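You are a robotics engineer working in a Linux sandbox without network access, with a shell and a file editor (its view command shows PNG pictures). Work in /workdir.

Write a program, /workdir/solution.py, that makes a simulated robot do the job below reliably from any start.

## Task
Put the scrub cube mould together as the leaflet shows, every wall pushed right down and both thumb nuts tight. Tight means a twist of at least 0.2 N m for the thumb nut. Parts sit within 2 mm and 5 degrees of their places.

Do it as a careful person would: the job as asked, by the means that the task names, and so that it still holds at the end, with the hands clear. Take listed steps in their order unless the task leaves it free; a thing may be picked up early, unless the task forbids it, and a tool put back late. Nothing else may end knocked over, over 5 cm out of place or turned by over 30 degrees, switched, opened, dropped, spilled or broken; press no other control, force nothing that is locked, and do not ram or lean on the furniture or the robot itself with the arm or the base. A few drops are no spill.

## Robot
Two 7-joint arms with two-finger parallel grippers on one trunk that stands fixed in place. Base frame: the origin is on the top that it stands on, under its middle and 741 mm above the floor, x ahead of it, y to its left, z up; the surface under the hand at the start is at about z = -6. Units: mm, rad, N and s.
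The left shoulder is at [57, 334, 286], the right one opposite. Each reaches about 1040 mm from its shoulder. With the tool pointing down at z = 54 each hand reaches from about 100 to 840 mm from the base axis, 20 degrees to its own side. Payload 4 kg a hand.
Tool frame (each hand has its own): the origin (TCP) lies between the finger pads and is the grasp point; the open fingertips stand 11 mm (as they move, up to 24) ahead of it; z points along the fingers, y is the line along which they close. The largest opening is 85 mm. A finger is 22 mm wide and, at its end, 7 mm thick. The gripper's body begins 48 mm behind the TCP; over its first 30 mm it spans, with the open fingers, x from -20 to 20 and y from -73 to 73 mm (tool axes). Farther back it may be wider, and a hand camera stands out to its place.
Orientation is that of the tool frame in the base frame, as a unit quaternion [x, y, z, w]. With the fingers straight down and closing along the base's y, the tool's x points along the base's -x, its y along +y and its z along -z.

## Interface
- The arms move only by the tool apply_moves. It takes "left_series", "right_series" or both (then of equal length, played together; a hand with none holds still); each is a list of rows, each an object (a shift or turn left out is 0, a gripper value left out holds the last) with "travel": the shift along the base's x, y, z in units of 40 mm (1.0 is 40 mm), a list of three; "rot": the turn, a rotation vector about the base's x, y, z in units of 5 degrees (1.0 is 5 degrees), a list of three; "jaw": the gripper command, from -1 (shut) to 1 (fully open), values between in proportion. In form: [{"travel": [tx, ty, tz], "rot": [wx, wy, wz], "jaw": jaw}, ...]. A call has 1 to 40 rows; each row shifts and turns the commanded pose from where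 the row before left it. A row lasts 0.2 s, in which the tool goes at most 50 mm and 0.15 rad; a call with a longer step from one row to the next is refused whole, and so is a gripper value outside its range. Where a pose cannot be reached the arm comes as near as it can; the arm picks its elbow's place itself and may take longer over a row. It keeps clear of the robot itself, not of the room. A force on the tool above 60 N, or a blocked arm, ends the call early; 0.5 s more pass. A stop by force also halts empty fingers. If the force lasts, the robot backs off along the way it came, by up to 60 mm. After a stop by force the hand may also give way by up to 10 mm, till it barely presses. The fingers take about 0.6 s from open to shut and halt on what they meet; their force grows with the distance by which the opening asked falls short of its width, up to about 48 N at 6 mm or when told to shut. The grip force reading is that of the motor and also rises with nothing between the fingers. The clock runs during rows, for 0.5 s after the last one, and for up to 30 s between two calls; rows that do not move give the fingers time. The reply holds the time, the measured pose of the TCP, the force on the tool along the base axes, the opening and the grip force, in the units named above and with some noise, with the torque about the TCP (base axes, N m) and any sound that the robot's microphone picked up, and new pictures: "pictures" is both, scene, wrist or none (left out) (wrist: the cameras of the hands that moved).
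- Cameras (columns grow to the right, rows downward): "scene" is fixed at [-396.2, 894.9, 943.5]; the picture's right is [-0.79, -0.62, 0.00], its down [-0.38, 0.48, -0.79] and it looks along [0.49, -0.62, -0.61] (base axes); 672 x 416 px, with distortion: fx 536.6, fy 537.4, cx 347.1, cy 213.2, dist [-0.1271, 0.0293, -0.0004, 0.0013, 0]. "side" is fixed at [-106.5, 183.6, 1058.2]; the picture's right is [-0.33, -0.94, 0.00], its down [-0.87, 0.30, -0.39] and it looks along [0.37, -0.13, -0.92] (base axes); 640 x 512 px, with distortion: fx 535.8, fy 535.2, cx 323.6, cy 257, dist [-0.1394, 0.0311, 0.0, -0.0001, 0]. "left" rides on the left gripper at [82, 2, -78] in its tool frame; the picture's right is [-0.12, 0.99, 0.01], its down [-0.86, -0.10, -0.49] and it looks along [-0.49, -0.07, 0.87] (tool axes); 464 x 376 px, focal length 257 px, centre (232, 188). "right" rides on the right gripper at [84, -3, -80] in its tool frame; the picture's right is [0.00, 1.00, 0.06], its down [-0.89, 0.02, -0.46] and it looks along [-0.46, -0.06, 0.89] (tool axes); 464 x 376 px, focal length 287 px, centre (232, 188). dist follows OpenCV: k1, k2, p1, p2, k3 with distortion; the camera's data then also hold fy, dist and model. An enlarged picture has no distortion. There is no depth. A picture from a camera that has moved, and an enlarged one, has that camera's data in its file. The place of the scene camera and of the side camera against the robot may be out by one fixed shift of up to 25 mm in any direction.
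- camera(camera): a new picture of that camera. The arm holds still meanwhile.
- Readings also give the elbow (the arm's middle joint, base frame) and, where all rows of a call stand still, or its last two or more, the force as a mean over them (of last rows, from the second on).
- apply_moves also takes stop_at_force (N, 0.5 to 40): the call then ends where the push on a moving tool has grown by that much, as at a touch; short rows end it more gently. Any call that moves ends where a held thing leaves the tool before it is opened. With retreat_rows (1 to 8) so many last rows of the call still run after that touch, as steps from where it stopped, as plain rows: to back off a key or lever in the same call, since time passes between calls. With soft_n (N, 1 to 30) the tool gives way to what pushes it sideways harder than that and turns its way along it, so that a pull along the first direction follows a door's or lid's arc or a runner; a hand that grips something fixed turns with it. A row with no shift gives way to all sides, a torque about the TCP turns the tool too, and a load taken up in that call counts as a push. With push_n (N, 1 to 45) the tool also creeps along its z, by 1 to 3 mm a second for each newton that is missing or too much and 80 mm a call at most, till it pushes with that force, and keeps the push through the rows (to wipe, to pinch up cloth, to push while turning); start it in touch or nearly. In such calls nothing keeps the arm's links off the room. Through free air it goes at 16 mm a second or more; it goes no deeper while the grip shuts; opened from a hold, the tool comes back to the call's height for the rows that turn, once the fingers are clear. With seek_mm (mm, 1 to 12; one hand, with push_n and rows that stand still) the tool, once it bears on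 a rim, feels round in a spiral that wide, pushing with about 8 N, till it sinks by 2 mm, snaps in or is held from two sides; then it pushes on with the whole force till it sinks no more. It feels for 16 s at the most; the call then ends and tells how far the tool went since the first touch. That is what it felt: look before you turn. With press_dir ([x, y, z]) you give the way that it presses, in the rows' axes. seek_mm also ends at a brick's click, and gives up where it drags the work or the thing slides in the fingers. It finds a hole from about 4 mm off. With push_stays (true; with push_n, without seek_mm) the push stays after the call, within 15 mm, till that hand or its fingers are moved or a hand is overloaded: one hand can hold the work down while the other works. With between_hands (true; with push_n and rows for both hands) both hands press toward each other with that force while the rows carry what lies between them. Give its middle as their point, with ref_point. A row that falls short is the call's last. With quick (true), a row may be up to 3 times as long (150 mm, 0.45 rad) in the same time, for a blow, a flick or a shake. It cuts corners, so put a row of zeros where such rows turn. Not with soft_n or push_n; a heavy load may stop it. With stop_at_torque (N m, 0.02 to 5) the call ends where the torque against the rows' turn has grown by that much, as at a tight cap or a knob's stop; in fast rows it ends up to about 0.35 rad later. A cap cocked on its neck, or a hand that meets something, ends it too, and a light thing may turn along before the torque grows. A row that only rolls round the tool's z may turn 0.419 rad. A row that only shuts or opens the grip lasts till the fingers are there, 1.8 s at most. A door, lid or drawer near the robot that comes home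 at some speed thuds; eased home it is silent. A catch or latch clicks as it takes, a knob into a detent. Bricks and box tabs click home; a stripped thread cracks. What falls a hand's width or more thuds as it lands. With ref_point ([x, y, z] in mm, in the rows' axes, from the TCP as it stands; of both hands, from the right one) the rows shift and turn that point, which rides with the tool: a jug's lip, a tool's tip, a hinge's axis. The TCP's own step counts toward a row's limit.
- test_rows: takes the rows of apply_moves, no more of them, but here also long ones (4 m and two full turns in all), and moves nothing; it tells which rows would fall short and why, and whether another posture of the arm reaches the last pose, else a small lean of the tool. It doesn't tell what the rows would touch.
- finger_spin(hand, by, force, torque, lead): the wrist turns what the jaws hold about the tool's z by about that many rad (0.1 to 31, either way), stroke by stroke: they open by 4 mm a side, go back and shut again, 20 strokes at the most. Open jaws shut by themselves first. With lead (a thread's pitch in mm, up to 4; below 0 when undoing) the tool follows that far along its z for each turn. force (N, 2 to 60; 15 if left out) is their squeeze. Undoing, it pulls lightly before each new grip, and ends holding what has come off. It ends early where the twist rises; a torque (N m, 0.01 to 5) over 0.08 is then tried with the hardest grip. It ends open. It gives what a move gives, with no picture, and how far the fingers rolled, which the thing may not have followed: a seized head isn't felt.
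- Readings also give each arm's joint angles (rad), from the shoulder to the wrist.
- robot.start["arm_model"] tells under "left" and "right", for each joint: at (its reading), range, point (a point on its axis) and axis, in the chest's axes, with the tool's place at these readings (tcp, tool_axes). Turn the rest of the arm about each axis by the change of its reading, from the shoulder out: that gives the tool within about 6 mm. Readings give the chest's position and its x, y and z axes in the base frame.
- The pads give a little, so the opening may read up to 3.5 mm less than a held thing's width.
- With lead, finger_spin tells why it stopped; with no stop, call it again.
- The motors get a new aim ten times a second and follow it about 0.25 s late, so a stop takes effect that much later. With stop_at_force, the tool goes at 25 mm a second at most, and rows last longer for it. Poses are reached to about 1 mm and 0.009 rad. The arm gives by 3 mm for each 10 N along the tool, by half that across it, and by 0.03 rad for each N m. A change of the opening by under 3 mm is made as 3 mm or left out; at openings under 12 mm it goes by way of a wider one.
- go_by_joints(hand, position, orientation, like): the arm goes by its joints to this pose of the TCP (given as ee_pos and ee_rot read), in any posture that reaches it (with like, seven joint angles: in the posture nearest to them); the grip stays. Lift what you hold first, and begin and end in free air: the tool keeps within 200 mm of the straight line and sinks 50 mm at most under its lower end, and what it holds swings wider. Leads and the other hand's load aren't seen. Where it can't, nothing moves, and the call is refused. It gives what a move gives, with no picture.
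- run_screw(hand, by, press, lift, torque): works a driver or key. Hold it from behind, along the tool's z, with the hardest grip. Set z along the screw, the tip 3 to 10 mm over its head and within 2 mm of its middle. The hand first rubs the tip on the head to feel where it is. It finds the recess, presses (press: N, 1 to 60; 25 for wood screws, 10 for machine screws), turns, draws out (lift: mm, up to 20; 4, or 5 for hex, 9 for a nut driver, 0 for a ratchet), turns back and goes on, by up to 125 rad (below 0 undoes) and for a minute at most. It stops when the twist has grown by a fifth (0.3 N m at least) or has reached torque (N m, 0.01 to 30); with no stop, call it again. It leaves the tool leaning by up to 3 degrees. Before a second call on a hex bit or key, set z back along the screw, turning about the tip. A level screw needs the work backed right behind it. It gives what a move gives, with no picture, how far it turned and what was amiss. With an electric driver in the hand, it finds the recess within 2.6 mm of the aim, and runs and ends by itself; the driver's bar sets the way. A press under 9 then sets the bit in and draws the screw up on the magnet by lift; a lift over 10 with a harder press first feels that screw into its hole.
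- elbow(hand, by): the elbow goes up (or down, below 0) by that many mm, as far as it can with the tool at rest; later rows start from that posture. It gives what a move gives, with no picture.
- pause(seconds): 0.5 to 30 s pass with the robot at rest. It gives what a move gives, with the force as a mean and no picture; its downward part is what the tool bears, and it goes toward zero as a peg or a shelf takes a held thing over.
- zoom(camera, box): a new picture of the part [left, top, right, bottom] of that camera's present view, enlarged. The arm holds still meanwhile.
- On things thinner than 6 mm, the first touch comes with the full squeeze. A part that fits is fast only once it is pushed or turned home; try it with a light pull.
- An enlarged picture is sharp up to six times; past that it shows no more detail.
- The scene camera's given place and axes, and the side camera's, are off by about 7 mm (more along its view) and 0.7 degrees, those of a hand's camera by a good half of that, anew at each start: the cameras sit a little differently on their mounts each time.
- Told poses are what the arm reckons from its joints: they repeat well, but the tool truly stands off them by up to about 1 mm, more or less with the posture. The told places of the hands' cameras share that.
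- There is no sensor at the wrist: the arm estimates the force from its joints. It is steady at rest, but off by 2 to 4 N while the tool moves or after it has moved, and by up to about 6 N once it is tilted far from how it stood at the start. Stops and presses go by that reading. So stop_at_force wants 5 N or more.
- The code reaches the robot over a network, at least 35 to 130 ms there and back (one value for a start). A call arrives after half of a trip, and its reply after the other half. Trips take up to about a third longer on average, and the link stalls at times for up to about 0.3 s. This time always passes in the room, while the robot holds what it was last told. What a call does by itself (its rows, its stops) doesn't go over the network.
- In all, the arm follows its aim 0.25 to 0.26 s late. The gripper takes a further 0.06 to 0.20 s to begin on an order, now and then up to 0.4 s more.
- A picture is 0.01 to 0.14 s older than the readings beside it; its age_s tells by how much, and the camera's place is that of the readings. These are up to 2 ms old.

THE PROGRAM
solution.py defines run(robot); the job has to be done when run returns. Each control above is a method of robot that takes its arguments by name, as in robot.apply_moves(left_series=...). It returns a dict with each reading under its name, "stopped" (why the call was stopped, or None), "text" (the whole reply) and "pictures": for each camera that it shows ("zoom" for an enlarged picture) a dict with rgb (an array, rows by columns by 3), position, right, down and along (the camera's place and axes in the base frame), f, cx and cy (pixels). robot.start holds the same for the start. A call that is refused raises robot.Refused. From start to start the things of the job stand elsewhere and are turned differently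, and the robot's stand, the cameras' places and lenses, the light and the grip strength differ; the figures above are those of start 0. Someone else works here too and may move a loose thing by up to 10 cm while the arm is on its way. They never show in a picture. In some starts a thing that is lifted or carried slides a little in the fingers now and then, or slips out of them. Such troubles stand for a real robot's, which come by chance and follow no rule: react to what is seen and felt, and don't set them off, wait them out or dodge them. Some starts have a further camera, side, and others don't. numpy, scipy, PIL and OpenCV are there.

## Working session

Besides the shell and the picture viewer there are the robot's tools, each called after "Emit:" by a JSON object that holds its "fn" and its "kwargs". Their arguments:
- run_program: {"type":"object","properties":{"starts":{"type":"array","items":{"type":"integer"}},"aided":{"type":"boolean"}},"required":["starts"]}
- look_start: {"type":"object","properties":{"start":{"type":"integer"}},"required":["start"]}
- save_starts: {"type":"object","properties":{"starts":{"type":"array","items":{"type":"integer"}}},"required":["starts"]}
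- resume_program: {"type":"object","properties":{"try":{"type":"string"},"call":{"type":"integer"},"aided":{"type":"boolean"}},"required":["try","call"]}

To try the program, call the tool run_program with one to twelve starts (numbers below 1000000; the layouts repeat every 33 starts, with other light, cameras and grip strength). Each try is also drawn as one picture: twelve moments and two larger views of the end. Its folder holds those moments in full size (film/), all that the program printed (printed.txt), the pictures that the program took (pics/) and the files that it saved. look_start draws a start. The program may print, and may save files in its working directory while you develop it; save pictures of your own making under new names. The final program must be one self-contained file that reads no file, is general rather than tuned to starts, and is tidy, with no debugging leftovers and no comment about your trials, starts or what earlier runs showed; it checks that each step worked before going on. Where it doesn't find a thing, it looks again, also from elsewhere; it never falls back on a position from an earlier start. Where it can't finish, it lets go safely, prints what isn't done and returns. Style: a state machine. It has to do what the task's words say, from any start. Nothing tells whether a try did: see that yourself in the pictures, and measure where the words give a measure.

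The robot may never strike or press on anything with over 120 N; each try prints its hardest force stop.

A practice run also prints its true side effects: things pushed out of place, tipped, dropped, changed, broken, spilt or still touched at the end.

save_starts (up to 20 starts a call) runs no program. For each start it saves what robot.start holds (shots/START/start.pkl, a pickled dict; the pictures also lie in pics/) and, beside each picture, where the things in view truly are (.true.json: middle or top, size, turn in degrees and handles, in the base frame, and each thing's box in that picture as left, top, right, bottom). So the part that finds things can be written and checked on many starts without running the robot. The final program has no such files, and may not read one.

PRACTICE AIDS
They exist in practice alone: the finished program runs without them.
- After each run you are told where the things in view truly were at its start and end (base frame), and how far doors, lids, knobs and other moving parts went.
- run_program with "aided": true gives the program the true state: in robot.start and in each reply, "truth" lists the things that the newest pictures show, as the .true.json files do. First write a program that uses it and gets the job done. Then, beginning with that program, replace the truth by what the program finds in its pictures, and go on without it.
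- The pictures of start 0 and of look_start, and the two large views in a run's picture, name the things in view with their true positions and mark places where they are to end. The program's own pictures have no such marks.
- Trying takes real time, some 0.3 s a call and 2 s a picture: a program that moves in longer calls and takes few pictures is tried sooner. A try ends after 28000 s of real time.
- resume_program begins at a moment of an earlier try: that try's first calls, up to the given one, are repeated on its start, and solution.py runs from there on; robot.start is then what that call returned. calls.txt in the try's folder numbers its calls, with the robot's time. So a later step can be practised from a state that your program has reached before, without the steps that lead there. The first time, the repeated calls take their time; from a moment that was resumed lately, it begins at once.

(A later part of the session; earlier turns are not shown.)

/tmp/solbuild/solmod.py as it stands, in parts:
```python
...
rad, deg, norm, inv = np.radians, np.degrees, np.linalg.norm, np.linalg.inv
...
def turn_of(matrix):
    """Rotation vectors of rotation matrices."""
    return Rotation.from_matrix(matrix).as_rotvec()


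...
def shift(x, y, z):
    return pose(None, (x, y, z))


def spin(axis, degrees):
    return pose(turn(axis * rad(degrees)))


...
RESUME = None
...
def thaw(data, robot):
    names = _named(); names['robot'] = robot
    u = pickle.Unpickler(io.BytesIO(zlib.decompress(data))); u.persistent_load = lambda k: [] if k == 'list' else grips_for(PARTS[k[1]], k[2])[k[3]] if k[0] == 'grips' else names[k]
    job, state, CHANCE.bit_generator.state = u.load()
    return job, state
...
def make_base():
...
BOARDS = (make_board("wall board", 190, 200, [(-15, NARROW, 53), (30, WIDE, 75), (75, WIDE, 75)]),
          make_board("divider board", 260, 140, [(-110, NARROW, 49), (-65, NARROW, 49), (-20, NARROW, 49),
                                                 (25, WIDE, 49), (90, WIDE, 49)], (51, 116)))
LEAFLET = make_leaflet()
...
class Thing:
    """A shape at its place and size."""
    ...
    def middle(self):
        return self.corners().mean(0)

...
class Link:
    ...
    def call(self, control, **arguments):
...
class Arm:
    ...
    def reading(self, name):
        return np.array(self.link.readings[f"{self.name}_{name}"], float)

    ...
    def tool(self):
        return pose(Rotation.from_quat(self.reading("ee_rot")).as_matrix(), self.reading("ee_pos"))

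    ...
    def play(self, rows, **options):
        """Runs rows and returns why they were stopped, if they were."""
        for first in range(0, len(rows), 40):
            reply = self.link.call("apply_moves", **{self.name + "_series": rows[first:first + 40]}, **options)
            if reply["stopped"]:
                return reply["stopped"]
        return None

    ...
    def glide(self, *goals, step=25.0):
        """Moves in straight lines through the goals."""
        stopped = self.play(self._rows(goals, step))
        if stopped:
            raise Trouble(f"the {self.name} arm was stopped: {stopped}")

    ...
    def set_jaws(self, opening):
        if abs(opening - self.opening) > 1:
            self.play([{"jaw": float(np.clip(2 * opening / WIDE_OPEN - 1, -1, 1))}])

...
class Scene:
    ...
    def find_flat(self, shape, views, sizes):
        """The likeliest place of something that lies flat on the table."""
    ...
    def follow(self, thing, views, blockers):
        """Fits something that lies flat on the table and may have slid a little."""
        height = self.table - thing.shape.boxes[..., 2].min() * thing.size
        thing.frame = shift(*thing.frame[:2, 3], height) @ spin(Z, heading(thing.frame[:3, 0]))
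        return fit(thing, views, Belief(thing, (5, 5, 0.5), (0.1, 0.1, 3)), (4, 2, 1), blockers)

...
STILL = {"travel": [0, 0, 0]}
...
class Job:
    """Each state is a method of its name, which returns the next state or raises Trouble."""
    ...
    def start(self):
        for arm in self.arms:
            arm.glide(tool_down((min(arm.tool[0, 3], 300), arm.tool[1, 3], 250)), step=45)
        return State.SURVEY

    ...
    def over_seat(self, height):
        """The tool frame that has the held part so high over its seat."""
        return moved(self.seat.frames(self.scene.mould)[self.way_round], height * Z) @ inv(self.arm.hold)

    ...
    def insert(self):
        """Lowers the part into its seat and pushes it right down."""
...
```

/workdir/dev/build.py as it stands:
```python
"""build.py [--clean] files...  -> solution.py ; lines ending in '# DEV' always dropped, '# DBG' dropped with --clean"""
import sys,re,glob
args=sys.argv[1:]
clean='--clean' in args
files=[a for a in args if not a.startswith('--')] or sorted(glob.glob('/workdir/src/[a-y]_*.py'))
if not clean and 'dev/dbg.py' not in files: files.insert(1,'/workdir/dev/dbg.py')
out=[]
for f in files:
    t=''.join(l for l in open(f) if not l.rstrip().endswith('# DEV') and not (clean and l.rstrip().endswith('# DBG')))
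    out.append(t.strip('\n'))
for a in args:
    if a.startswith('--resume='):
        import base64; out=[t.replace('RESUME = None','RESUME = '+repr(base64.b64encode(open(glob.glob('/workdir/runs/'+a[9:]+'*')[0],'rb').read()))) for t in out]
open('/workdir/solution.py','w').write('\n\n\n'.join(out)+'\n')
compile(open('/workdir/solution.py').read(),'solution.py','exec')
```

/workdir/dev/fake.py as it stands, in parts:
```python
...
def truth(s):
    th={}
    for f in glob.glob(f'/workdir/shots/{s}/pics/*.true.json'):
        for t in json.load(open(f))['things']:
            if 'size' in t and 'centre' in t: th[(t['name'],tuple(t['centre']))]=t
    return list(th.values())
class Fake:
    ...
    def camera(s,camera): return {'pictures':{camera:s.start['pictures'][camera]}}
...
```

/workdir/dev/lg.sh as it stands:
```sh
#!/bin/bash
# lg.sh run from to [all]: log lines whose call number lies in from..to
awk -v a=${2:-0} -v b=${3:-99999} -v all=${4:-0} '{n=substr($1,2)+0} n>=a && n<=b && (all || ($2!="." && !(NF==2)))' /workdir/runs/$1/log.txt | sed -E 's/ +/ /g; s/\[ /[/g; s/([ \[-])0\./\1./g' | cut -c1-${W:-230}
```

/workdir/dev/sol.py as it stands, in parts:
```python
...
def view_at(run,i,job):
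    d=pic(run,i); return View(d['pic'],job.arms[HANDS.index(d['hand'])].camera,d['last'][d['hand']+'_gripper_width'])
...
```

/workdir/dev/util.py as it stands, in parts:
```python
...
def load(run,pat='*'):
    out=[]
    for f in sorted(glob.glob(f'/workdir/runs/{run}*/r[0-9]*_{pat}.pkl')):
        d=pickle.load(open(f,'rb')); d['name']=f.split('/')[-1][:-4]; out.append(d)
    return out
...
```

View /tmp/m.png

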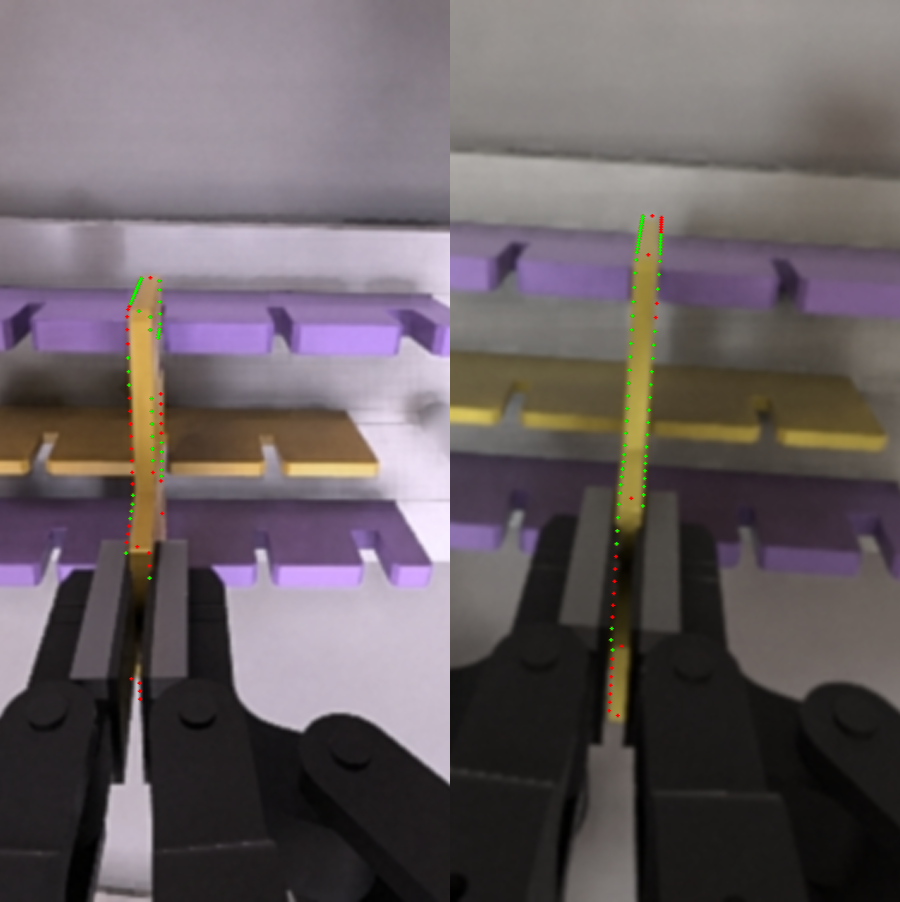

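```bash
cd /workdir; W=170 dev/lg.sh 013_start12 | grep -E "check th|twist" | head -22 | cut -d' ' -f1-; echo;  W=170 dev/lg.sh 013_start9 | grep -E "check th" | cut -d' ' -f5-; echo; W=250 dev/lg.sh 013_start2 55 235 | grep -vE "align|touch|take in$" | head -24
```

```text
[322|70] check thumb nut .89 [-.2 .3 5.2] .4 mould [210.3 -34.8 13.7] 98.18
[336|71] twist 7.5 -.82 True .09 .08 -1.51 [-.08 -.2 ]
[340|71] twist 1.5 -.52 False -.1 -.06 -3.16 [-.38 -.3 ]
[344|71] twist 1.5 -3.62 True .09 .09 -42.99 [1.52 -.1 ]
[348|71] twist 1.5 -.32 False -.18 -.18 -3.26 [-.18 -.7 ]
[359|73] check thumb nut .93 [. -. 4.2] .89 mould [209.1 -34.7 14. ] 98.0
[373|74] twist 7.5 .79 False .07 .07 59.51 [-.58 -.71]
[377|74] twist 7.5 -3.31 True -.02 .02 27.45 [-.28 -.31]
[381|74] twist 1.5 -.01 False .03 -.01 -3.08 [-.08 .09]
[385|74] twist 1.5 -3.41 True -.07 -.11 -37.86 [1.62 -.41]
[389|74] twist 1.5 .09 False -.07 -.04 -2.87 [-.58 -.31]
[400|76] check thumb nut .85 [.1 -.3 3.4] .39 mould [208.8 -34.7 14. ] 97.76
[413|77] twist 7.5 -3.28 True .06 .04 37.96 [-1.31 -1. ]
[417|77] twist 1.5 -1.18 False -.13 -.14 -3.12 [.39 . ]
[421|77] twist 1.5 -3.28 True .02 .02 -37.84 [1.09 -4.1 ]
[425|77] twist 1.5 -.28 False .02 .03 -3.28 [.19 -.7 ]
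[436|79] check thumb nut .93 [-.1 .1 3. ] 1.4 mould [208.9 -35. 13.5] 98.14
[450|80] twist 7.5 -3.08 True -.07 .01 -2.0 [-.39 -.23]
[454|80] twist 1.5 -.68 False -.1 -.08 -2.89 [-.19 -.73]
[458|80] twist 1.5 -15.78 True .01 -.11 -31.8 [1.01 -5.23]
[462|80] twist 1.5 -9.07 True .02 -.01 -44.05 [5.21 -5.23]
[472|82] check thumb nut .91 [.2 .2 2.3] 1.18 mould [162. -55.2 13.1] 128.42

.91 [-.2 .1 6.2] 1.27 mould [218.6 -13.4 10.9] 99.71
.94 [.2 .2 4.9] .79 mould [217.4 -12.7 11.7] 99.49
.92 [-.2 .5 4.6] .69 mould [217.3 -12. 11. ] 99.25
.91 [-. .2 3.6] .47 mould [217.3 -11.9 11.4] 98.91
.9 [-. .3 .8] .86 mould [217.6 -11.6 11.6] 98.75
.92 [-.2 .1 -.5] .71 mould [216.2 -12.4 11.6] 98.63
.89 [.1 .5 -.3] .44 mould [217.4 -12. 11.6] 98.47
.89 [.1 .6 -.9] 1.6 mould [217.7 -12.1 11.8] 98.75
.89 [. .5 -.6] 1.1 mould [217.7 -12.3 11.7] 98.71

[63|18] cal left 925.1 [224.56 125.51 13.73] [-3.82 2.42 .12]
[63|18] leaflet [440. 28. -4.] boards [206.42 -309.79 2.26] [223.06 -195.93 14.56] table -4.63
[63|18] inspect [329.5 505.16 24.41]
[72|21] take in side [289. 495. 24.] up 1.00 .66/890; side [329. 505. 25.] up -1.00 .66/839; long [247. 484. 25.] up 1.00 .69/628;
[72|21] inspect [291.64 469.07 57.82]
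[81|24] take in side [329. 505. 24.] up 1.00 .81/816; long [248. 484. 24.] up 1.00 .77/595; side [289. 495. 24.] up 1.00 .69/769; thumb [166. 343. 2.] up 1.00 .95/151; thumb [132. 449. 2.] up 1.00 .94/123;
[81|24] take in side [289. 495. 24.] up 1.00 .69/771;
[81|24] inspect [287.24 517.33 27.74]
[90|27] take in side [329. 505. 24.] up 1.00 .76/796; long [248. 484. 24.] up 1.00 .70/633; side [288. 495. 24.] up 1.00 .65/876;
[90|27] take in side [288. 495. 24.] up 1.00 .64/876;
[90|27] grasp side wall left 21.0 [328.7 505.39 24.18] grip [-. . 48.7] [. . -1.] 19.41
[93|28] last look .9 118 [.39 .15 -.13] .45
[114|32] pushed [.46 -.45 -.26]
[123|34] check side wall .82 [.3 .3 -. ] .16 mould [224.4 125.5 13.9] 23.7
[148|42] inspect [290.69 479.98 52.61]
[159|45] take in long [248. 484. 24.] up -1.00 .72/595; side [288. 495. 24.] up 1.00 .65/880;
[159|45] inspect [287.14 517.99 27.7 ]
[169|48] take in side [288. 495. 24.] up 1.00 .74/843; long [248. 484. 24.] up 1.00 .69/627;
[169|48] TROUBLE no side wall has been found
[196|56] inspect [284.59 496.58 54.86]
[207|59] take in side [288. 495. 24.] up 1.00 .78/698; long [248. 484. 24.] up 1.00 .82/501;
[207|59] inspect [219.56 -116.31 31.45]
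[218|62] take in cross [213. -95. 30.] up 1.00 .93/414; cross [219. -117. 30.] up 1.00 .92/431; cross [221. -178. 30.] up 1.00 .87/392; end w [164. -258. 9.] up .74 .90/299; end w [258. -322. 5.] up .83 .91/189;
[218|62] take in end w [258. -322. 5.] up .83 .91/189; cross [252. -396. 57.] up .99 .59/60;
```

```bash
cd /workdir/dev && sed -n 1,37p util.py | grep -A22 "^class Data" ; cat > t18.py <<'EOF'
from sol import *
from fake import truth
from multiprocessing import Pool
def data(n):
    run=f'009_start{n}'; st=pickle.load(open(f'/workdir/runs/{run}/start.pkl','rb'))
    class R: start=st
    J=Job(R); F,s,c=pickle.load(open(f'/workdir/runs/{run}/cal.pkl','rb')); S=J.scene
    for a in J.arms: a.camera.correction,a.camera.balance=c[a.name]
    S.mould=Thing(make_base(),F,s); S.size=s; S.table=F[2,3]-20*s
    t=[t for t in truth(n) if t['name']=='mould leaflet'][0]; S.leaflet=Thing(LEAFLET,shift(*t['centre'][:2],S.table)@spin(Z,t['yaw'])@shift(0,-96,0)@spin(X,62),1)
    return J,lambda tag:[view_at(run,int(f.split('/')[-1][1:4]),J) for f in sorted(glob.glob(f'/workdir/runs/{run}/r*_{tag}.pkl'))]
def one(n):
    J,V=data(n); S=J.scene; o=f'{n}:'
    for tag in('wb','db','e1','n0'):
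        v=V(tag)[:3]; o+=' | '+tag
        for sh in BOARDS:
            t0=time.time(); b=S.find_flat(sh,v,[S.size]); s=S.follow(b,v,[]); t=[t for t in truth(n) if t['name']==sh.kind][0]
            o+=f" {norm(b.middle()[:2]-t['centre'][:2]):.0f}:{s.share:.2f}/{s.tried}"
    return o+f' {time.time()-t0:.1f}s'
if __name__=='__main__':
    for o in Pool(2).imap(one,(2,5,9,11,13,14,15,28)): print(o)
EOF
python t18.py
```

```text
class Data:
    """All pictures of one try as Views."""
    def __init__(s,run):
        from d_vision import Camera,View,HANDS,pose,Rotation
        s.dir=f'/workdir/runs/{run}'; s.start=pickle.load(open(s.dir+'/start.pkl','rb'))
        s.cam={h:Camera(s.start['pictures'][h],pose(Rotation.from_quat(s.start[h+'_ee_rot']).as_matrix(),s.start[h+'_ee_pos'])) for h in HANDS}
        s.all=[]; s.truth={}
        for f in sorted(glob.glob(s.dir+'/r[0-9]*.pkl')):
            d=pickle.load(open(f,'rb')); v=View(d['pic'],s.cam[d['hand']],d['last'][d['hand']+'_gripper_width'])
            v.tag=f.split('_')[-1][:-4]; v.hand=d['hand']; v.d=d; v.tool=tool_of(d); s.all.append(v)
            for t in d['truth'] or []:
                if 'size' in t and 'centre' in t and not any(k[0]==t['name'] and np.abs(np.array(k[1])-t['centre']).max()<3 for k in s.truth): s.truth[(t['name'],tuple(t['centre']))]=t
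    def views(s,tag,hand=None): return [v for v in s.all if v.tag==tag and hand in (None,v.hand)]
    def get(s,name): return [t for k,t in s.truth.items() if name in k[0]]
2: | wb 0:0.57/2772 649:0.27/2765 | db 635:0.35/2474 1:0.58/2528 | e1 799:0.20/2248 1:0.56/1125 | n0 167:0.03/421 623:0.08/606 0.6s
5: | wb 0:0.61/2780 635:0.25/2968 | db 761:0.34/1490 1:0.52/2812 | e1 761:0.30/1653 1:0.55/1080 | n0 67:0.07/169 576:0.10/479 0.6s
9: | wb 1:0.59/2752 617:0.21/3161 | db 771:0.28/1889 1:0.54/3131 | e1 772:0.32/1374 2:0.57/1040 | n0 202:0.66/97 740:0.12/456 0.6s
11: | wb 1:0.53/2655 604:0.22/2975 | db 754:0.29/1854 5:0.24/2821 | e1 637:0.11/1596 23:0.25/2223 | n0 26:0.12/180 614:0.05/505 0.6s
13: | wb 1:0.54/2654 689:0.23/2709 | db 714:0.31/2401 0:0.53/2982 | e1 780:0.19/1597 1:0.50/715 | n0 0:0.71/327 679:0.11/559 0.6s
14: | wb 1:0.67/2703 594:0.26/2956 | db 567:0.26/2835 1:0.52/2815 | e1 741:0.32/1871 68:0.23/2192 | n0 116:0.24/425 705:0.32/419 0.6smultiprocessing.pool.RemoteTraceback: 
"""
Traceback (most recent call last):
  File "/workdir/dev/t18.py", line 17, in one
    t0=time.time(); b=S.find_flat(sh,v,[S.size]); s=S.follow(b,v,[]); t=[t for t in truth(n) if t['name']==sh.kind][0]
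                                                                        ~~~~~~~~~~~~~~~~~~~~~~~~~~~~~~~~~~~~~~~~~~~^^^
IndexError: list index out of range
"""

The above exception was the direct cause of the following exception:

Traceback (most recent call last):
  File "/workdir/dev/t18.py", line 21, in <module>
    for o in Pool(2).imap(one,(2,5,9,11,13,14,15,28)): print(o)
             ~~~~~~~~~~~~^^^^^^^^^^^^^^^^^^^^^^^^^^^^
IndexError: list index out of range
```

```bash
cd /workdir; python -c "
import sys; sys.path.insert(0,'dev')
from fake import truth
print([(n,t['name'][:4],t['tilt']) for n in range(33) for t in truth(n) if t['name'] in('divider board','wall board','mould base') and t['tilt']>0])"
ls runs/013_start9/job_*SCREW* runs/013_start12/job_*SCREW* | tr '\n' ' '
cat > dev/x7.py <<'EOF'
def run(robot):
    J,state=thaw(base64.b64decode(RESUME),robot); a=J.arm; a.load=None
    sq=J.over_seat(4); W=J.grasp.width
    def ang(): return deg(turn_of(sq[:3,:3].T@a.tool[:3,:3])[2])
    def st(): return f"{ang():.0f}° z{a.tool[2,3]-sq[2,3]:.1f} F{a.reading('force')[2]:.0f} T{a.reading('wrist_torque')[2]:.2f} w{a.opening}"
    def tr():
        T=J.link.call('camera',camera=a.name)['truth']; return [(t['name'][:5],t['centre'],t['yaw']) for t in T if t['name'] in('mould base','thumb nut') and norm(t['centre']-sq[:3,3])<130]
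    def back(): a.set_jaws(W+8); a.glide(sq@spin(Z,-60))
    def rows(n,rate,dz=0): return [{'rot':[0,0,-rate/5],'travel':[0,0,-dz/n/40]}]*n
    for i in range(8):
        back(); o=st(); a.set_jaws(0); a.play(rows(2,0,3)); o+=' | '+st()
        s=a.play(rows(20,6,.4),stop_at_torque=.2); print(o,'|',st(),s and s[:60],tr())
        if s: break
    for pre in (4,0):
        back(); a.set_jaws(0); a.play(rows(2,0,pre)); print('pre',st())
        for i in range(9):
            s=a.play(rows(3,1)+[STILL]*2); print(st(),s or '',tr() if i%2==0 else '', *[l for l in J.link.readings['text'].split('\n') if 'sound' in l or 'heard' in l])
    back(); print(st())
EOF
python dev/build.py --resume=013_start9/$(ls runs/013_start9 | grep SCREW | sed -n 5p | cut -c1-8) src/[a-y]_*.py dev/x7.py
```

```text
[]
runs/013_start12/job_0329_SCREW.z runs/013_start12/job_0366_SCREW.z runs/013_start12/job_0410_SCREW.z runs/013_start12/job_0443_SCREW.z runs/013_start12/job_0481_SCREW.z runs/013_start12/job_0530_SCREW.z runs/013_start12/job_0567_SCREW.z runs/013_start12/job_0604_SCREW.z runs/013_start12/job_0641_SCREW.z runs/013_start9/job_0366_SCREW.z runs/013_start9/job_0399_SCREW.z runs/013_start9/job_0436_SCREW.z runs/013_start9/job_0477_SCREW.z runs/013_start9/job_0536_SCREW.z runs/013_start9/job_0579_SCREW.z runs/013_start9/job_0616_SCREW.z runs/013_start9/job_0652_SCREW.z runs/013_start9/job_0685_SCREW.z 
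```

Emit:
{"fn": "resume_program", "kwargs": {"try": "013_start9", "call": 536, "aided": true}}

```text
start 9: the program ran to its end; ended at 1178 s after 68 calls; force stops 0; side effects: the hand isn't clear of mould end0; picture: runs/014_start9/film.png
truly, at the start (base frame, mm): mould base middle [218.0, -14.0, 28.0], turned -80.0 degrees; side wall middle [299.0, 327.0, 23.0], turned 94.0 degrees; long divider middle [240.0, 344.0, 23.0], turned 95.0 degrees; side wall middle [343.0, 331.0, 23.0], turned 94.0 degrees; cross divider middle [284.0, -198.0, 27.0], turned -176.0 degrees; cross divider middle [283.0, -273.0, 27.0], turned -175.0 degrees; cross divider middle [286.0, -304.0, 27.0], turned -174.0 degrees; end wall middle [293.0, -365.0, 19.0], turned -174.0 degrees; end wall middle [373.0, -444.0, 1.0], turned -155.0 degrees; thumb nut middle [163.0, 350.0, 2.0], turned -99.0 degrees; thumb nut middle [185.0, 205.0, -1.0], turned -144.0 degrees; mould leaflet middle [611.0, -57.0, 124.0], turned -93.0 degrees; divider board middle [288.0, -323.0, 11.0], turned -84.0 degrees; wall board middle [269.0, 325.0, 0.0], turned -86.0 degrees
truly, at the end (base frame, mm): mould base middle [220.0, -13.0, 28.0], turned -81.0 degrees; side wall middle [257.0, -8.0, 27.0], turned 99.0 degrees; long divider middle [220.0, -13.0, 27.0], turned 99.0 degrees; side wall middle [184.0, -19.0, 27.0], turned -81.0 degrees; cross divider middle [220.0, -13.0, 39.0], turned -171.0 degrees; cross divider middle [225.0, -46.0, 39.0], turned -171.0 degrees; cross divider middle [215.0, 19.0, 39.0], turned -171.0 degrees; end wall middle [234.0, -97.0, 31.0], turned -172.0 degrees; end wall middle [207.0, 70.0, 31.0], turned 9.0 degrees; thumb nut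 middle [163.0, 350.0, 2.0], turned -99.0 degrees; thumb nut middle [235.0, -105.0, 59.0], turned 155.0 degrees; divider board middle [288.0, -323.0, 11.0], turned -84.0 degrees; mould leaflet middle [611.0, -57.0, 124.0], turned -93.0 degrees; wall board middle [269.0, 325.0, 0.0], turned -85.0 degrees
-60° z0.3 F-0 T0.05 w34.3 | -60° z0.4 F6 T0.05 w26.7 | 60° z0.5 F8 T0.00 w26.7 None [('mould', [217.0, -11.0, 28.0], -81.0), ('thumb', [232.0, -104.0, 60.0], -84.0)]
-60° z-3.0 F1 T0.05 w34.3 | -60° z-2.5 F6 T0.02 w26.7 | 60° z-2.3 F6 T-0.03 w26.7 None [('mould', [218.0, -11.0, 28.0], -81.0), ('thumb', [232.0, -103.0, 60.0], 156.0)]
-60° z-4.0 F2 T-0.07 w34.6 | -60° z-3.1 F8 T-0.02 w26.7 | 60° z-3.4 F8 T-0.05 w26.7 None [('mould', [220.0, -10.0, 28.0], -80.0), ('thumb', [236.0, -102.0, 59.0], 69.0)]
-60° z-3.5 F1 T0.04 w34.3 | -60° z-3.3 F8 T0.00 w26.7 | 60° z-3.4 F8 T0.04 w26.7 None [('mould', [220.0, -10.0, 28.0], -80.0), ('thumb', [237.0, -102.0, 59.0], -51.0)]
-60° z-3.0 F2 T-0.07 w34.3 | -60° z-2.9 F8 T-0.09 w26.7 | 55° z-3.1 F2 T-0.10 w26.7 stopped in row 20 (left hand): the torque grew by the amount [('mould', [220.0, -10.0, 28.0], -80.0), ('thumb', [236.0, -102.0, 59.0], -166.0)]
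pre -60° z0.6 F13 T-0.19 w26.4
-57° z0.5 F12 T-0.05 w26.4  [('mould', [220.0, -10.0, 28.0], -80.0), ('thumb', [236.0, -102.0, 59.0], -168.0)]
-54° z0.4 F11 T0.02 w26.4  
-51° z-0.0 F12 T0.10 w26.4  [('mould', [220.0, -11.0, 28.0], -80.0), ('thumb', [236.0, -102.0, 59.0], -171.0)]
-48° z-0.2 F8 T0.07 w26.1  
-45° z-0.4 F7 T0.11 w26.1  [('mould', [220.0, -11.0, 28.0], -80.0), ('thumb', [236.0, -103.0, 59.0], -173.0)]
-42° z-0.5 F8 T0.08 w26.1  
-39° z-0.6 F9 T0.01 w26.1  [('mould', [220.0, -11.0, 28.0], -80.0), ('thumb', [236.0, -103.0, 59.0], -177.0)]
-36° z-0.7 F11 T0.00 w26.1  
-33° z-0.7 F9 T0.09 w26.1  [('mould', [220.0, -11.0, 28.0], -80.0), ('thumb', [236.0, -103.0, 59.0], 178.0)]
pre -60° z-3.0 F3 T0.06 w26.4
-57° z-3.0 F2 T0.05 w26.4  [('mould', [220.0, -12.0, 28.0], -81.0), ('thumb', [235.0, -104.0, 59.0], 175.0)]
-54° z-3.0 F3 T0.10 w26.4  
-51° z-3.0 F2 T0.03 w26.4  [('mould', [220.0, -12.0, 28.0], -81.0), ('thumb', [235.0, -104.0, 59.0], 169.0)]
-48° z-3.0 F3 T0.12 w26.4  
-45° z-3.0 F3 T0.07 w26.4  [('mould', [220.0, -13.0, 28.0], -81.0), ('thumb', [235.0, -105.0, 59.0], 163.0)]
-42° z-3.0 F4 T0.22 w26.4  
-39° z-3.1 F3 T0.30 w26.4  [('mould', [220.0, -13.0, 28.0], -81.0), ('thumb', [235.0, -105.0, 59.0], 158.0)]
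-36° z-3.2 F1 T0.18 w26.4  
-33° z-3.2 F2 T0.10 w26.4  [('mould', [220.0, -13.0, 28.0], -81.0), ('thumb', [235.0, -105.0, 59.0], 155.0)]
-59° z0.6 F-0 T0.00 w35.3
```

```bash
cd /workdir; cat > dev/x7.py <<'EOF'
def run(robot):
    J,state=thaw(base64.b64decode(RESUME),robot); a=J.arm; a.load=None
    sq=J.over_seat(4); W=J.grasp.width
    def ang(): return deg(turn_of(sq[:3,:3].T@a.tool[:3,:3])[2])
    def st(): return f"{ang():.0f}° z{a.tool[2,3]-sq[2,3]:.1f} F{a.reading('force')[2]:.0f} w{a.opening}"
    def tq(): return f"{a.reading('wrist_torque')[2]*100:.0f}"
    def tr():
        T=J.link.call('camera',camera=a.name)['truth']; return ' '.join(f"{t['name'][0]}{t['centre'][0]:.0f},{t['centre'][1]:.0f},{t['yaw']:.0f}" for t in T if t['name'] in('mould base','thumb nut') and norm(t['centre']-sq[:3,3])<130)
    def back(): a.set_jaws(W+8); a.glide(sq@spin(Z,-60))
    def rows(n,rate,dz=0): return [{'rot':[0,0,-rate/5],'travel':[0,0,-dz/n/40]}]*n
    def snd(): return ' '.join(l for l in J.link.readings['text'].split('\n') if l and not l.startswith(('left','right','chest','clock')))[:150]
    print([J.link.call('pause',seconds=.5) and tq() for i in range(8)], [k for k in J.link.readings if k.startswith('left')])
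    for i in range(4):
        back(); a.set_jaws(0); a.play(rows(20,6,.33)); print(st(),tq(),tr())
    for k in range(7):
        back(); t0=tq(); a.set_jaws(0); a.play(rows(2,0,4)); o=[t0,'/',tq()]
        for i in range(6): a.play(rows(5,2)); o.append(tq()+snd())
        print(*o,st(),tr()); a.play(rows(2,0,-4))
    a.set_jaws(W+8); a.glide(sq)
    r=J.link.call('finger_spin',hand=a.name,by=0.6,force=15,lead=1.0,torque=0.4); print(snd(),st(),tq(),tr())
EOF
python dev/build.py --resume=013_start9/job_0536 src/[a-y]_*.py dev/x7.py
```

```text
(no output)
```

Emit:
{"fn": "resume_program", "kwargs": {"try": "013_start9", "call": 536, "aided": true}}

```text
start 9: the program ran to its end; ended at 1251 s after 116 calls; force stops 0; side effects: the hand isn't clear of mould end0; picture: runs/015_start9/film.png
truly, at the start (base frame, mm): mould base middle [218.0, -14.0, 28.0], turned -80.0 degrees; side wall middle [299.0, 327.0, 23.0], turned 94.0 degrees; long divider middle [240.0, 344.0, 23.0], turned 95.0 degrees; side wall middle [343.0, 331.0, 23.0], turned 94.0 degrees; cross divider middle [284.0, -198.0, 27.0], turned -176.0 degrees; cross divider middle [283.0, -273.0, 27.0], turned -175.0 degrees; cross divider middle [286.0, -304.0, 27.0], turned -174.0 degrees; end wall middle [293.0, -365.0, 19.0], turned -174.0 degrees; end wall middle [373.0, -444.0, 1.0], turned -155.0 degrees; thumb nut middle [163.0, 350.0, 2.0], turned -99.0 degrees; thumb nut middle [185.0, 205.0, -1.0], turned -144.0 degrees; mould leaflet middle [611.0, -57.0, 124.0], turned -93.0 degrees; divider board middle [288.0, -323.0, 11.0], turned -84.0 degrees; wall board middle [269.0, 325.0, 0.0], turned -86.0 degrees
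truly, at the end (base frame, mm): mould base middle [219.0, -12.0, 28.0], turned -81.0 degrees; side wall middle [256.0, -7.0, 27.0], turned 99.0 degrees; long divider middle [219.0, -12.0, 27.0], turned 99.0 degrees; side wall middle [183.0, -18.0, 27.0], turned -81.0 degrees; cross divider middle [219.0, -12.0, 39.0], turned -172.0 degrees; cross divider middle [224.0, -44.0, 39.0], turned -172.0 degrees; cross divider middle [214.0, 20.0, 39.0], turned -172.0 degrees; end wall middle [232.0, -96.0, 31.0], turned -172.0 degrees; end wall middle [206.0, 71.0, 31.0], turned 8.0 degrees; thumb nut middle [163.0, 350.0, 2.0], turned -99.0 degrees; thumb nut middle [233.0, -105.0, 59.0], turned 137.0 degrees; divider board middle [288.0, -323.0, 11.0], turned -84.0 degrees; mould leaflet middle [611.0, -57.0, 124.0], turned -93.0 degrees; wall board middle [269.0, 325.0, 0.0], turned -85.0 degrees
['0', '-1', '0', '0', '-1', '-1', '-2', '-1'] ['left_ee_pos', 'left_ee_rot', 'left_force', 'left_wrist_torque', 'left_gripper_width', 'left_finger_force', 'left_joint angles', 'left_elbow', "left joints allow a turn about the tool's z of", 'left_mean force']
60° z0.1 F2 w26.7 6 m219,-11,-81 t234,-103,-84
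60° z-0.2 F2 w26.7 5 m219,-11,-81 t234,-103,156
60° z0.5 F3 w26.7 17 m218,-11,-81 t233,-103,35
60° z-0.3 F0 w26.7 -4 m218,-11,-81 t233,-103,-85
3 / 6 -2 -3 3 3 8 5 0° z-0.0 F11 w26.7 m219,-12,-81 t234,-104,-145
5 / 6 6 8 2 8 12 14 -0° z-0.8 F7 w26.4 m219,-12,-81 t234,-104,170
-1 / -12 17 35 15 2 31 30 -1° z-2.0 F6 w26.4 m219,-12,-81 t233,-104,154
2 / 5 20 1 33 24 10 30 -1° z-2.5 F5 w26.1 m218,-12,-81 t233,-104,149
7 / 9 32 11 30 31 19 15 -1° z-2.4 F5 w26.1 m218,-11,-81 t232,-103,144
-6 / -8 37 19 6 28 11 3 -0° z-2.4 F3 w26.4 m218,-11,-81 t232,-103,140
4 / -7 22 3 -10 41 35 4 -0° z-3.8 F1 w26.4 m219,-10,-81 t234,-102,138
fingers rolled: 0.017 strokes: 2 stopped: the twist at the wrist rose to the torque asked for 11° z-0.7 F2 w39.3 -1 m219,-12,-81 t233,-105,137
```

```bash
cd /workdir; tail -3 runs/015_start9/calls.txt | cut -c1-200; python - <<'EOF'
s=open('dev/x7.py').read()
i=s.index("    print([J.link")
s=s[:i]+'''    for i in range(4):
        back(); a.set_jaws(0); a.play(rows(20,6,.33))
    print(tr())
    def trial(T,rate,n):
        a.set_jaws(W+8); a.glide(sq@spin(Z,-60*np.sign(rate))); a.set_jaws(0); t0=tq(); a0=ang()
        s=a.play(rows(n,rate),stop_at_torque=T); print(T,rate,'t0',t0,'stop' if s else 'none',round(ang()-a0),tr(),'' if s else snd())
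    for T in (.15,.15,.2,.25,.3,.35,.4,.5,.6,.8): trial(T,2,40)
    for T in (.15,.2,.25,.3,.4,.5): trial(T,-1,20)
'''
open('dev/x7.py','w').write(s)
EOF
python dev/build.py --resume=013_start9/job_0536 src/[a-y]_*.py dev/x7.py
```

```text
650 1239.5 s apply_moves
651 1251.3 s finger_spin
652 1251.3 s camera
```

Emit:
{"fn": "resume_program", "kwargs": {"try": "013_start9", "call": 536, "aided": true}}

```text
start 9: the program ran to its end; ended at 1251 s after 97 calls; force stops 0; side effects: mould nut1 is still touched; picture: runs/016_start9/film.png
truly, at the start (base frame, mm): mould base middle [218.0, -14.0, 28.0], turned -80.0 degrees; side wall middle [299.0, 327.0, 23.0], turned 94.0 degrees; long divider middle [240.0, 344.0, 23.0], turned 95.0 degrees; side wall middle [343.0, 331.0, 23.0], turned 94.0 degrees; cross divider middle [284.0, -198.0, 27.0], turned -176.0 degrees; cross divider middle [283.0, -273.0, 27.0], turned -175.0 degrees; cross divider middle [286.0, -304.0, 27.0], turned -174.0 degrees; end wall middle [293.0, -365.0, 19.0], turned -174.0 degrees; end wall middle [373.0, -444.0, 1.0], turned -155.0 degrees; thumb nut middle [163.0, 350.0, 2.0], turned -99.0 degrees; thumb nut middle [185.0, 205.0, -1.0], turned -144.0 degrees; mould leaflet middle [611.0, -57.0, 124.0], turned -93.0 degrees; divider board middle [288.0, -323.0, 11.0], turned -84.0 degrees; wall board middle [269.0, 325.0, 0.0], turned -86.0 degrees
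truly, at the end (base frame, mm): mould base middle [219.0, -11.0, 28.0], turned -81.0 degrees; side wall middle [255.0, -6.0, 27.0], turned 99.0 degrees; long divider middle [219.0, -11.0, 27.0], turned 99.0 degrees; side wall middle [183.0, -17.0, 27.0], turned -81.0 degrees; cross divider middle [219.0, -11.0, 39.0], turned -171.0 degrees; cross divider middle [224.0, -44.0, 39.0], turned -171.0 degrees; cross divider middle [214.0, 21.0, 39.0], turned -171.0 degrees; end wall middle [232.0, -95.0, 31.0], turned -172.0 degrees; end wall middle [206.0, 72.0, 31.0], turned 9.0 degrees; thumb nut middle [163.0, 350.0, 2.0], turned -99.0 degrees; thumb nut middle [233.0, -103.0, 59.0], turned 146.0 degrees; divider board middle [288.0, -323.0, 11.0], turned -84.0 degrees; mould leaflet middle [611.0, -57.0, 124.0], turned -93.0 degrees; wall board middle [269.0, 325.0, 0.0], turned -85.0 degrees
m218,-11,-81 t233,-103,-85
0.15 2 t0 -1 none 80 m218,-11,-81 t233,-103,-166 taken
0.15 2 t0 8 stop 11 m218,-11,-81 t233,-103,-175 
0.2 2 t0 0 stop 3 m218,-11,-81 t233,-103,-178 
0.25 2 t0 8 stop 3 m218,-12,-81 t233,-104,178 
0.3 2 t0 5 stop 15 m218,-12,-81 t233,-104,163 
0.35 2 t0 1 stop 15 m218,-12,-81 t233,-104,161 
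0.4 2 t0 16 none 80 m218,-11,-81 t233,-104,150 taken
0.5 2 t0 -1 stop 31 m218,-11,-81 t233,-104,147 
0.6 2 t0 15 none 80 m219,-11,-81 t233,-103,140 taken
0.8 2 t0 -10 none 79 m219,-11,-81 t233,-103,135 taken
0.15 -1 t0 -10 stop -1 m219,-11,-81 t233,-103,135 
0.2 -1 t0 -1 stop 0 m219,-11,-81 t233,-103,135 
0.25 -1 t0 2 stop -1 m219,-11,-81 t233,-103,136 
0.3 -1 t0 -2 stop -2 m219,-11,-81 t233,-103,136 
0.4 -1 t0 -5 none -20 m219,-11,-81 t233,-103,140 taken
0.5 -1 t0 -15 none -20 m219,-11,-81 t233,-103,146 taken
```

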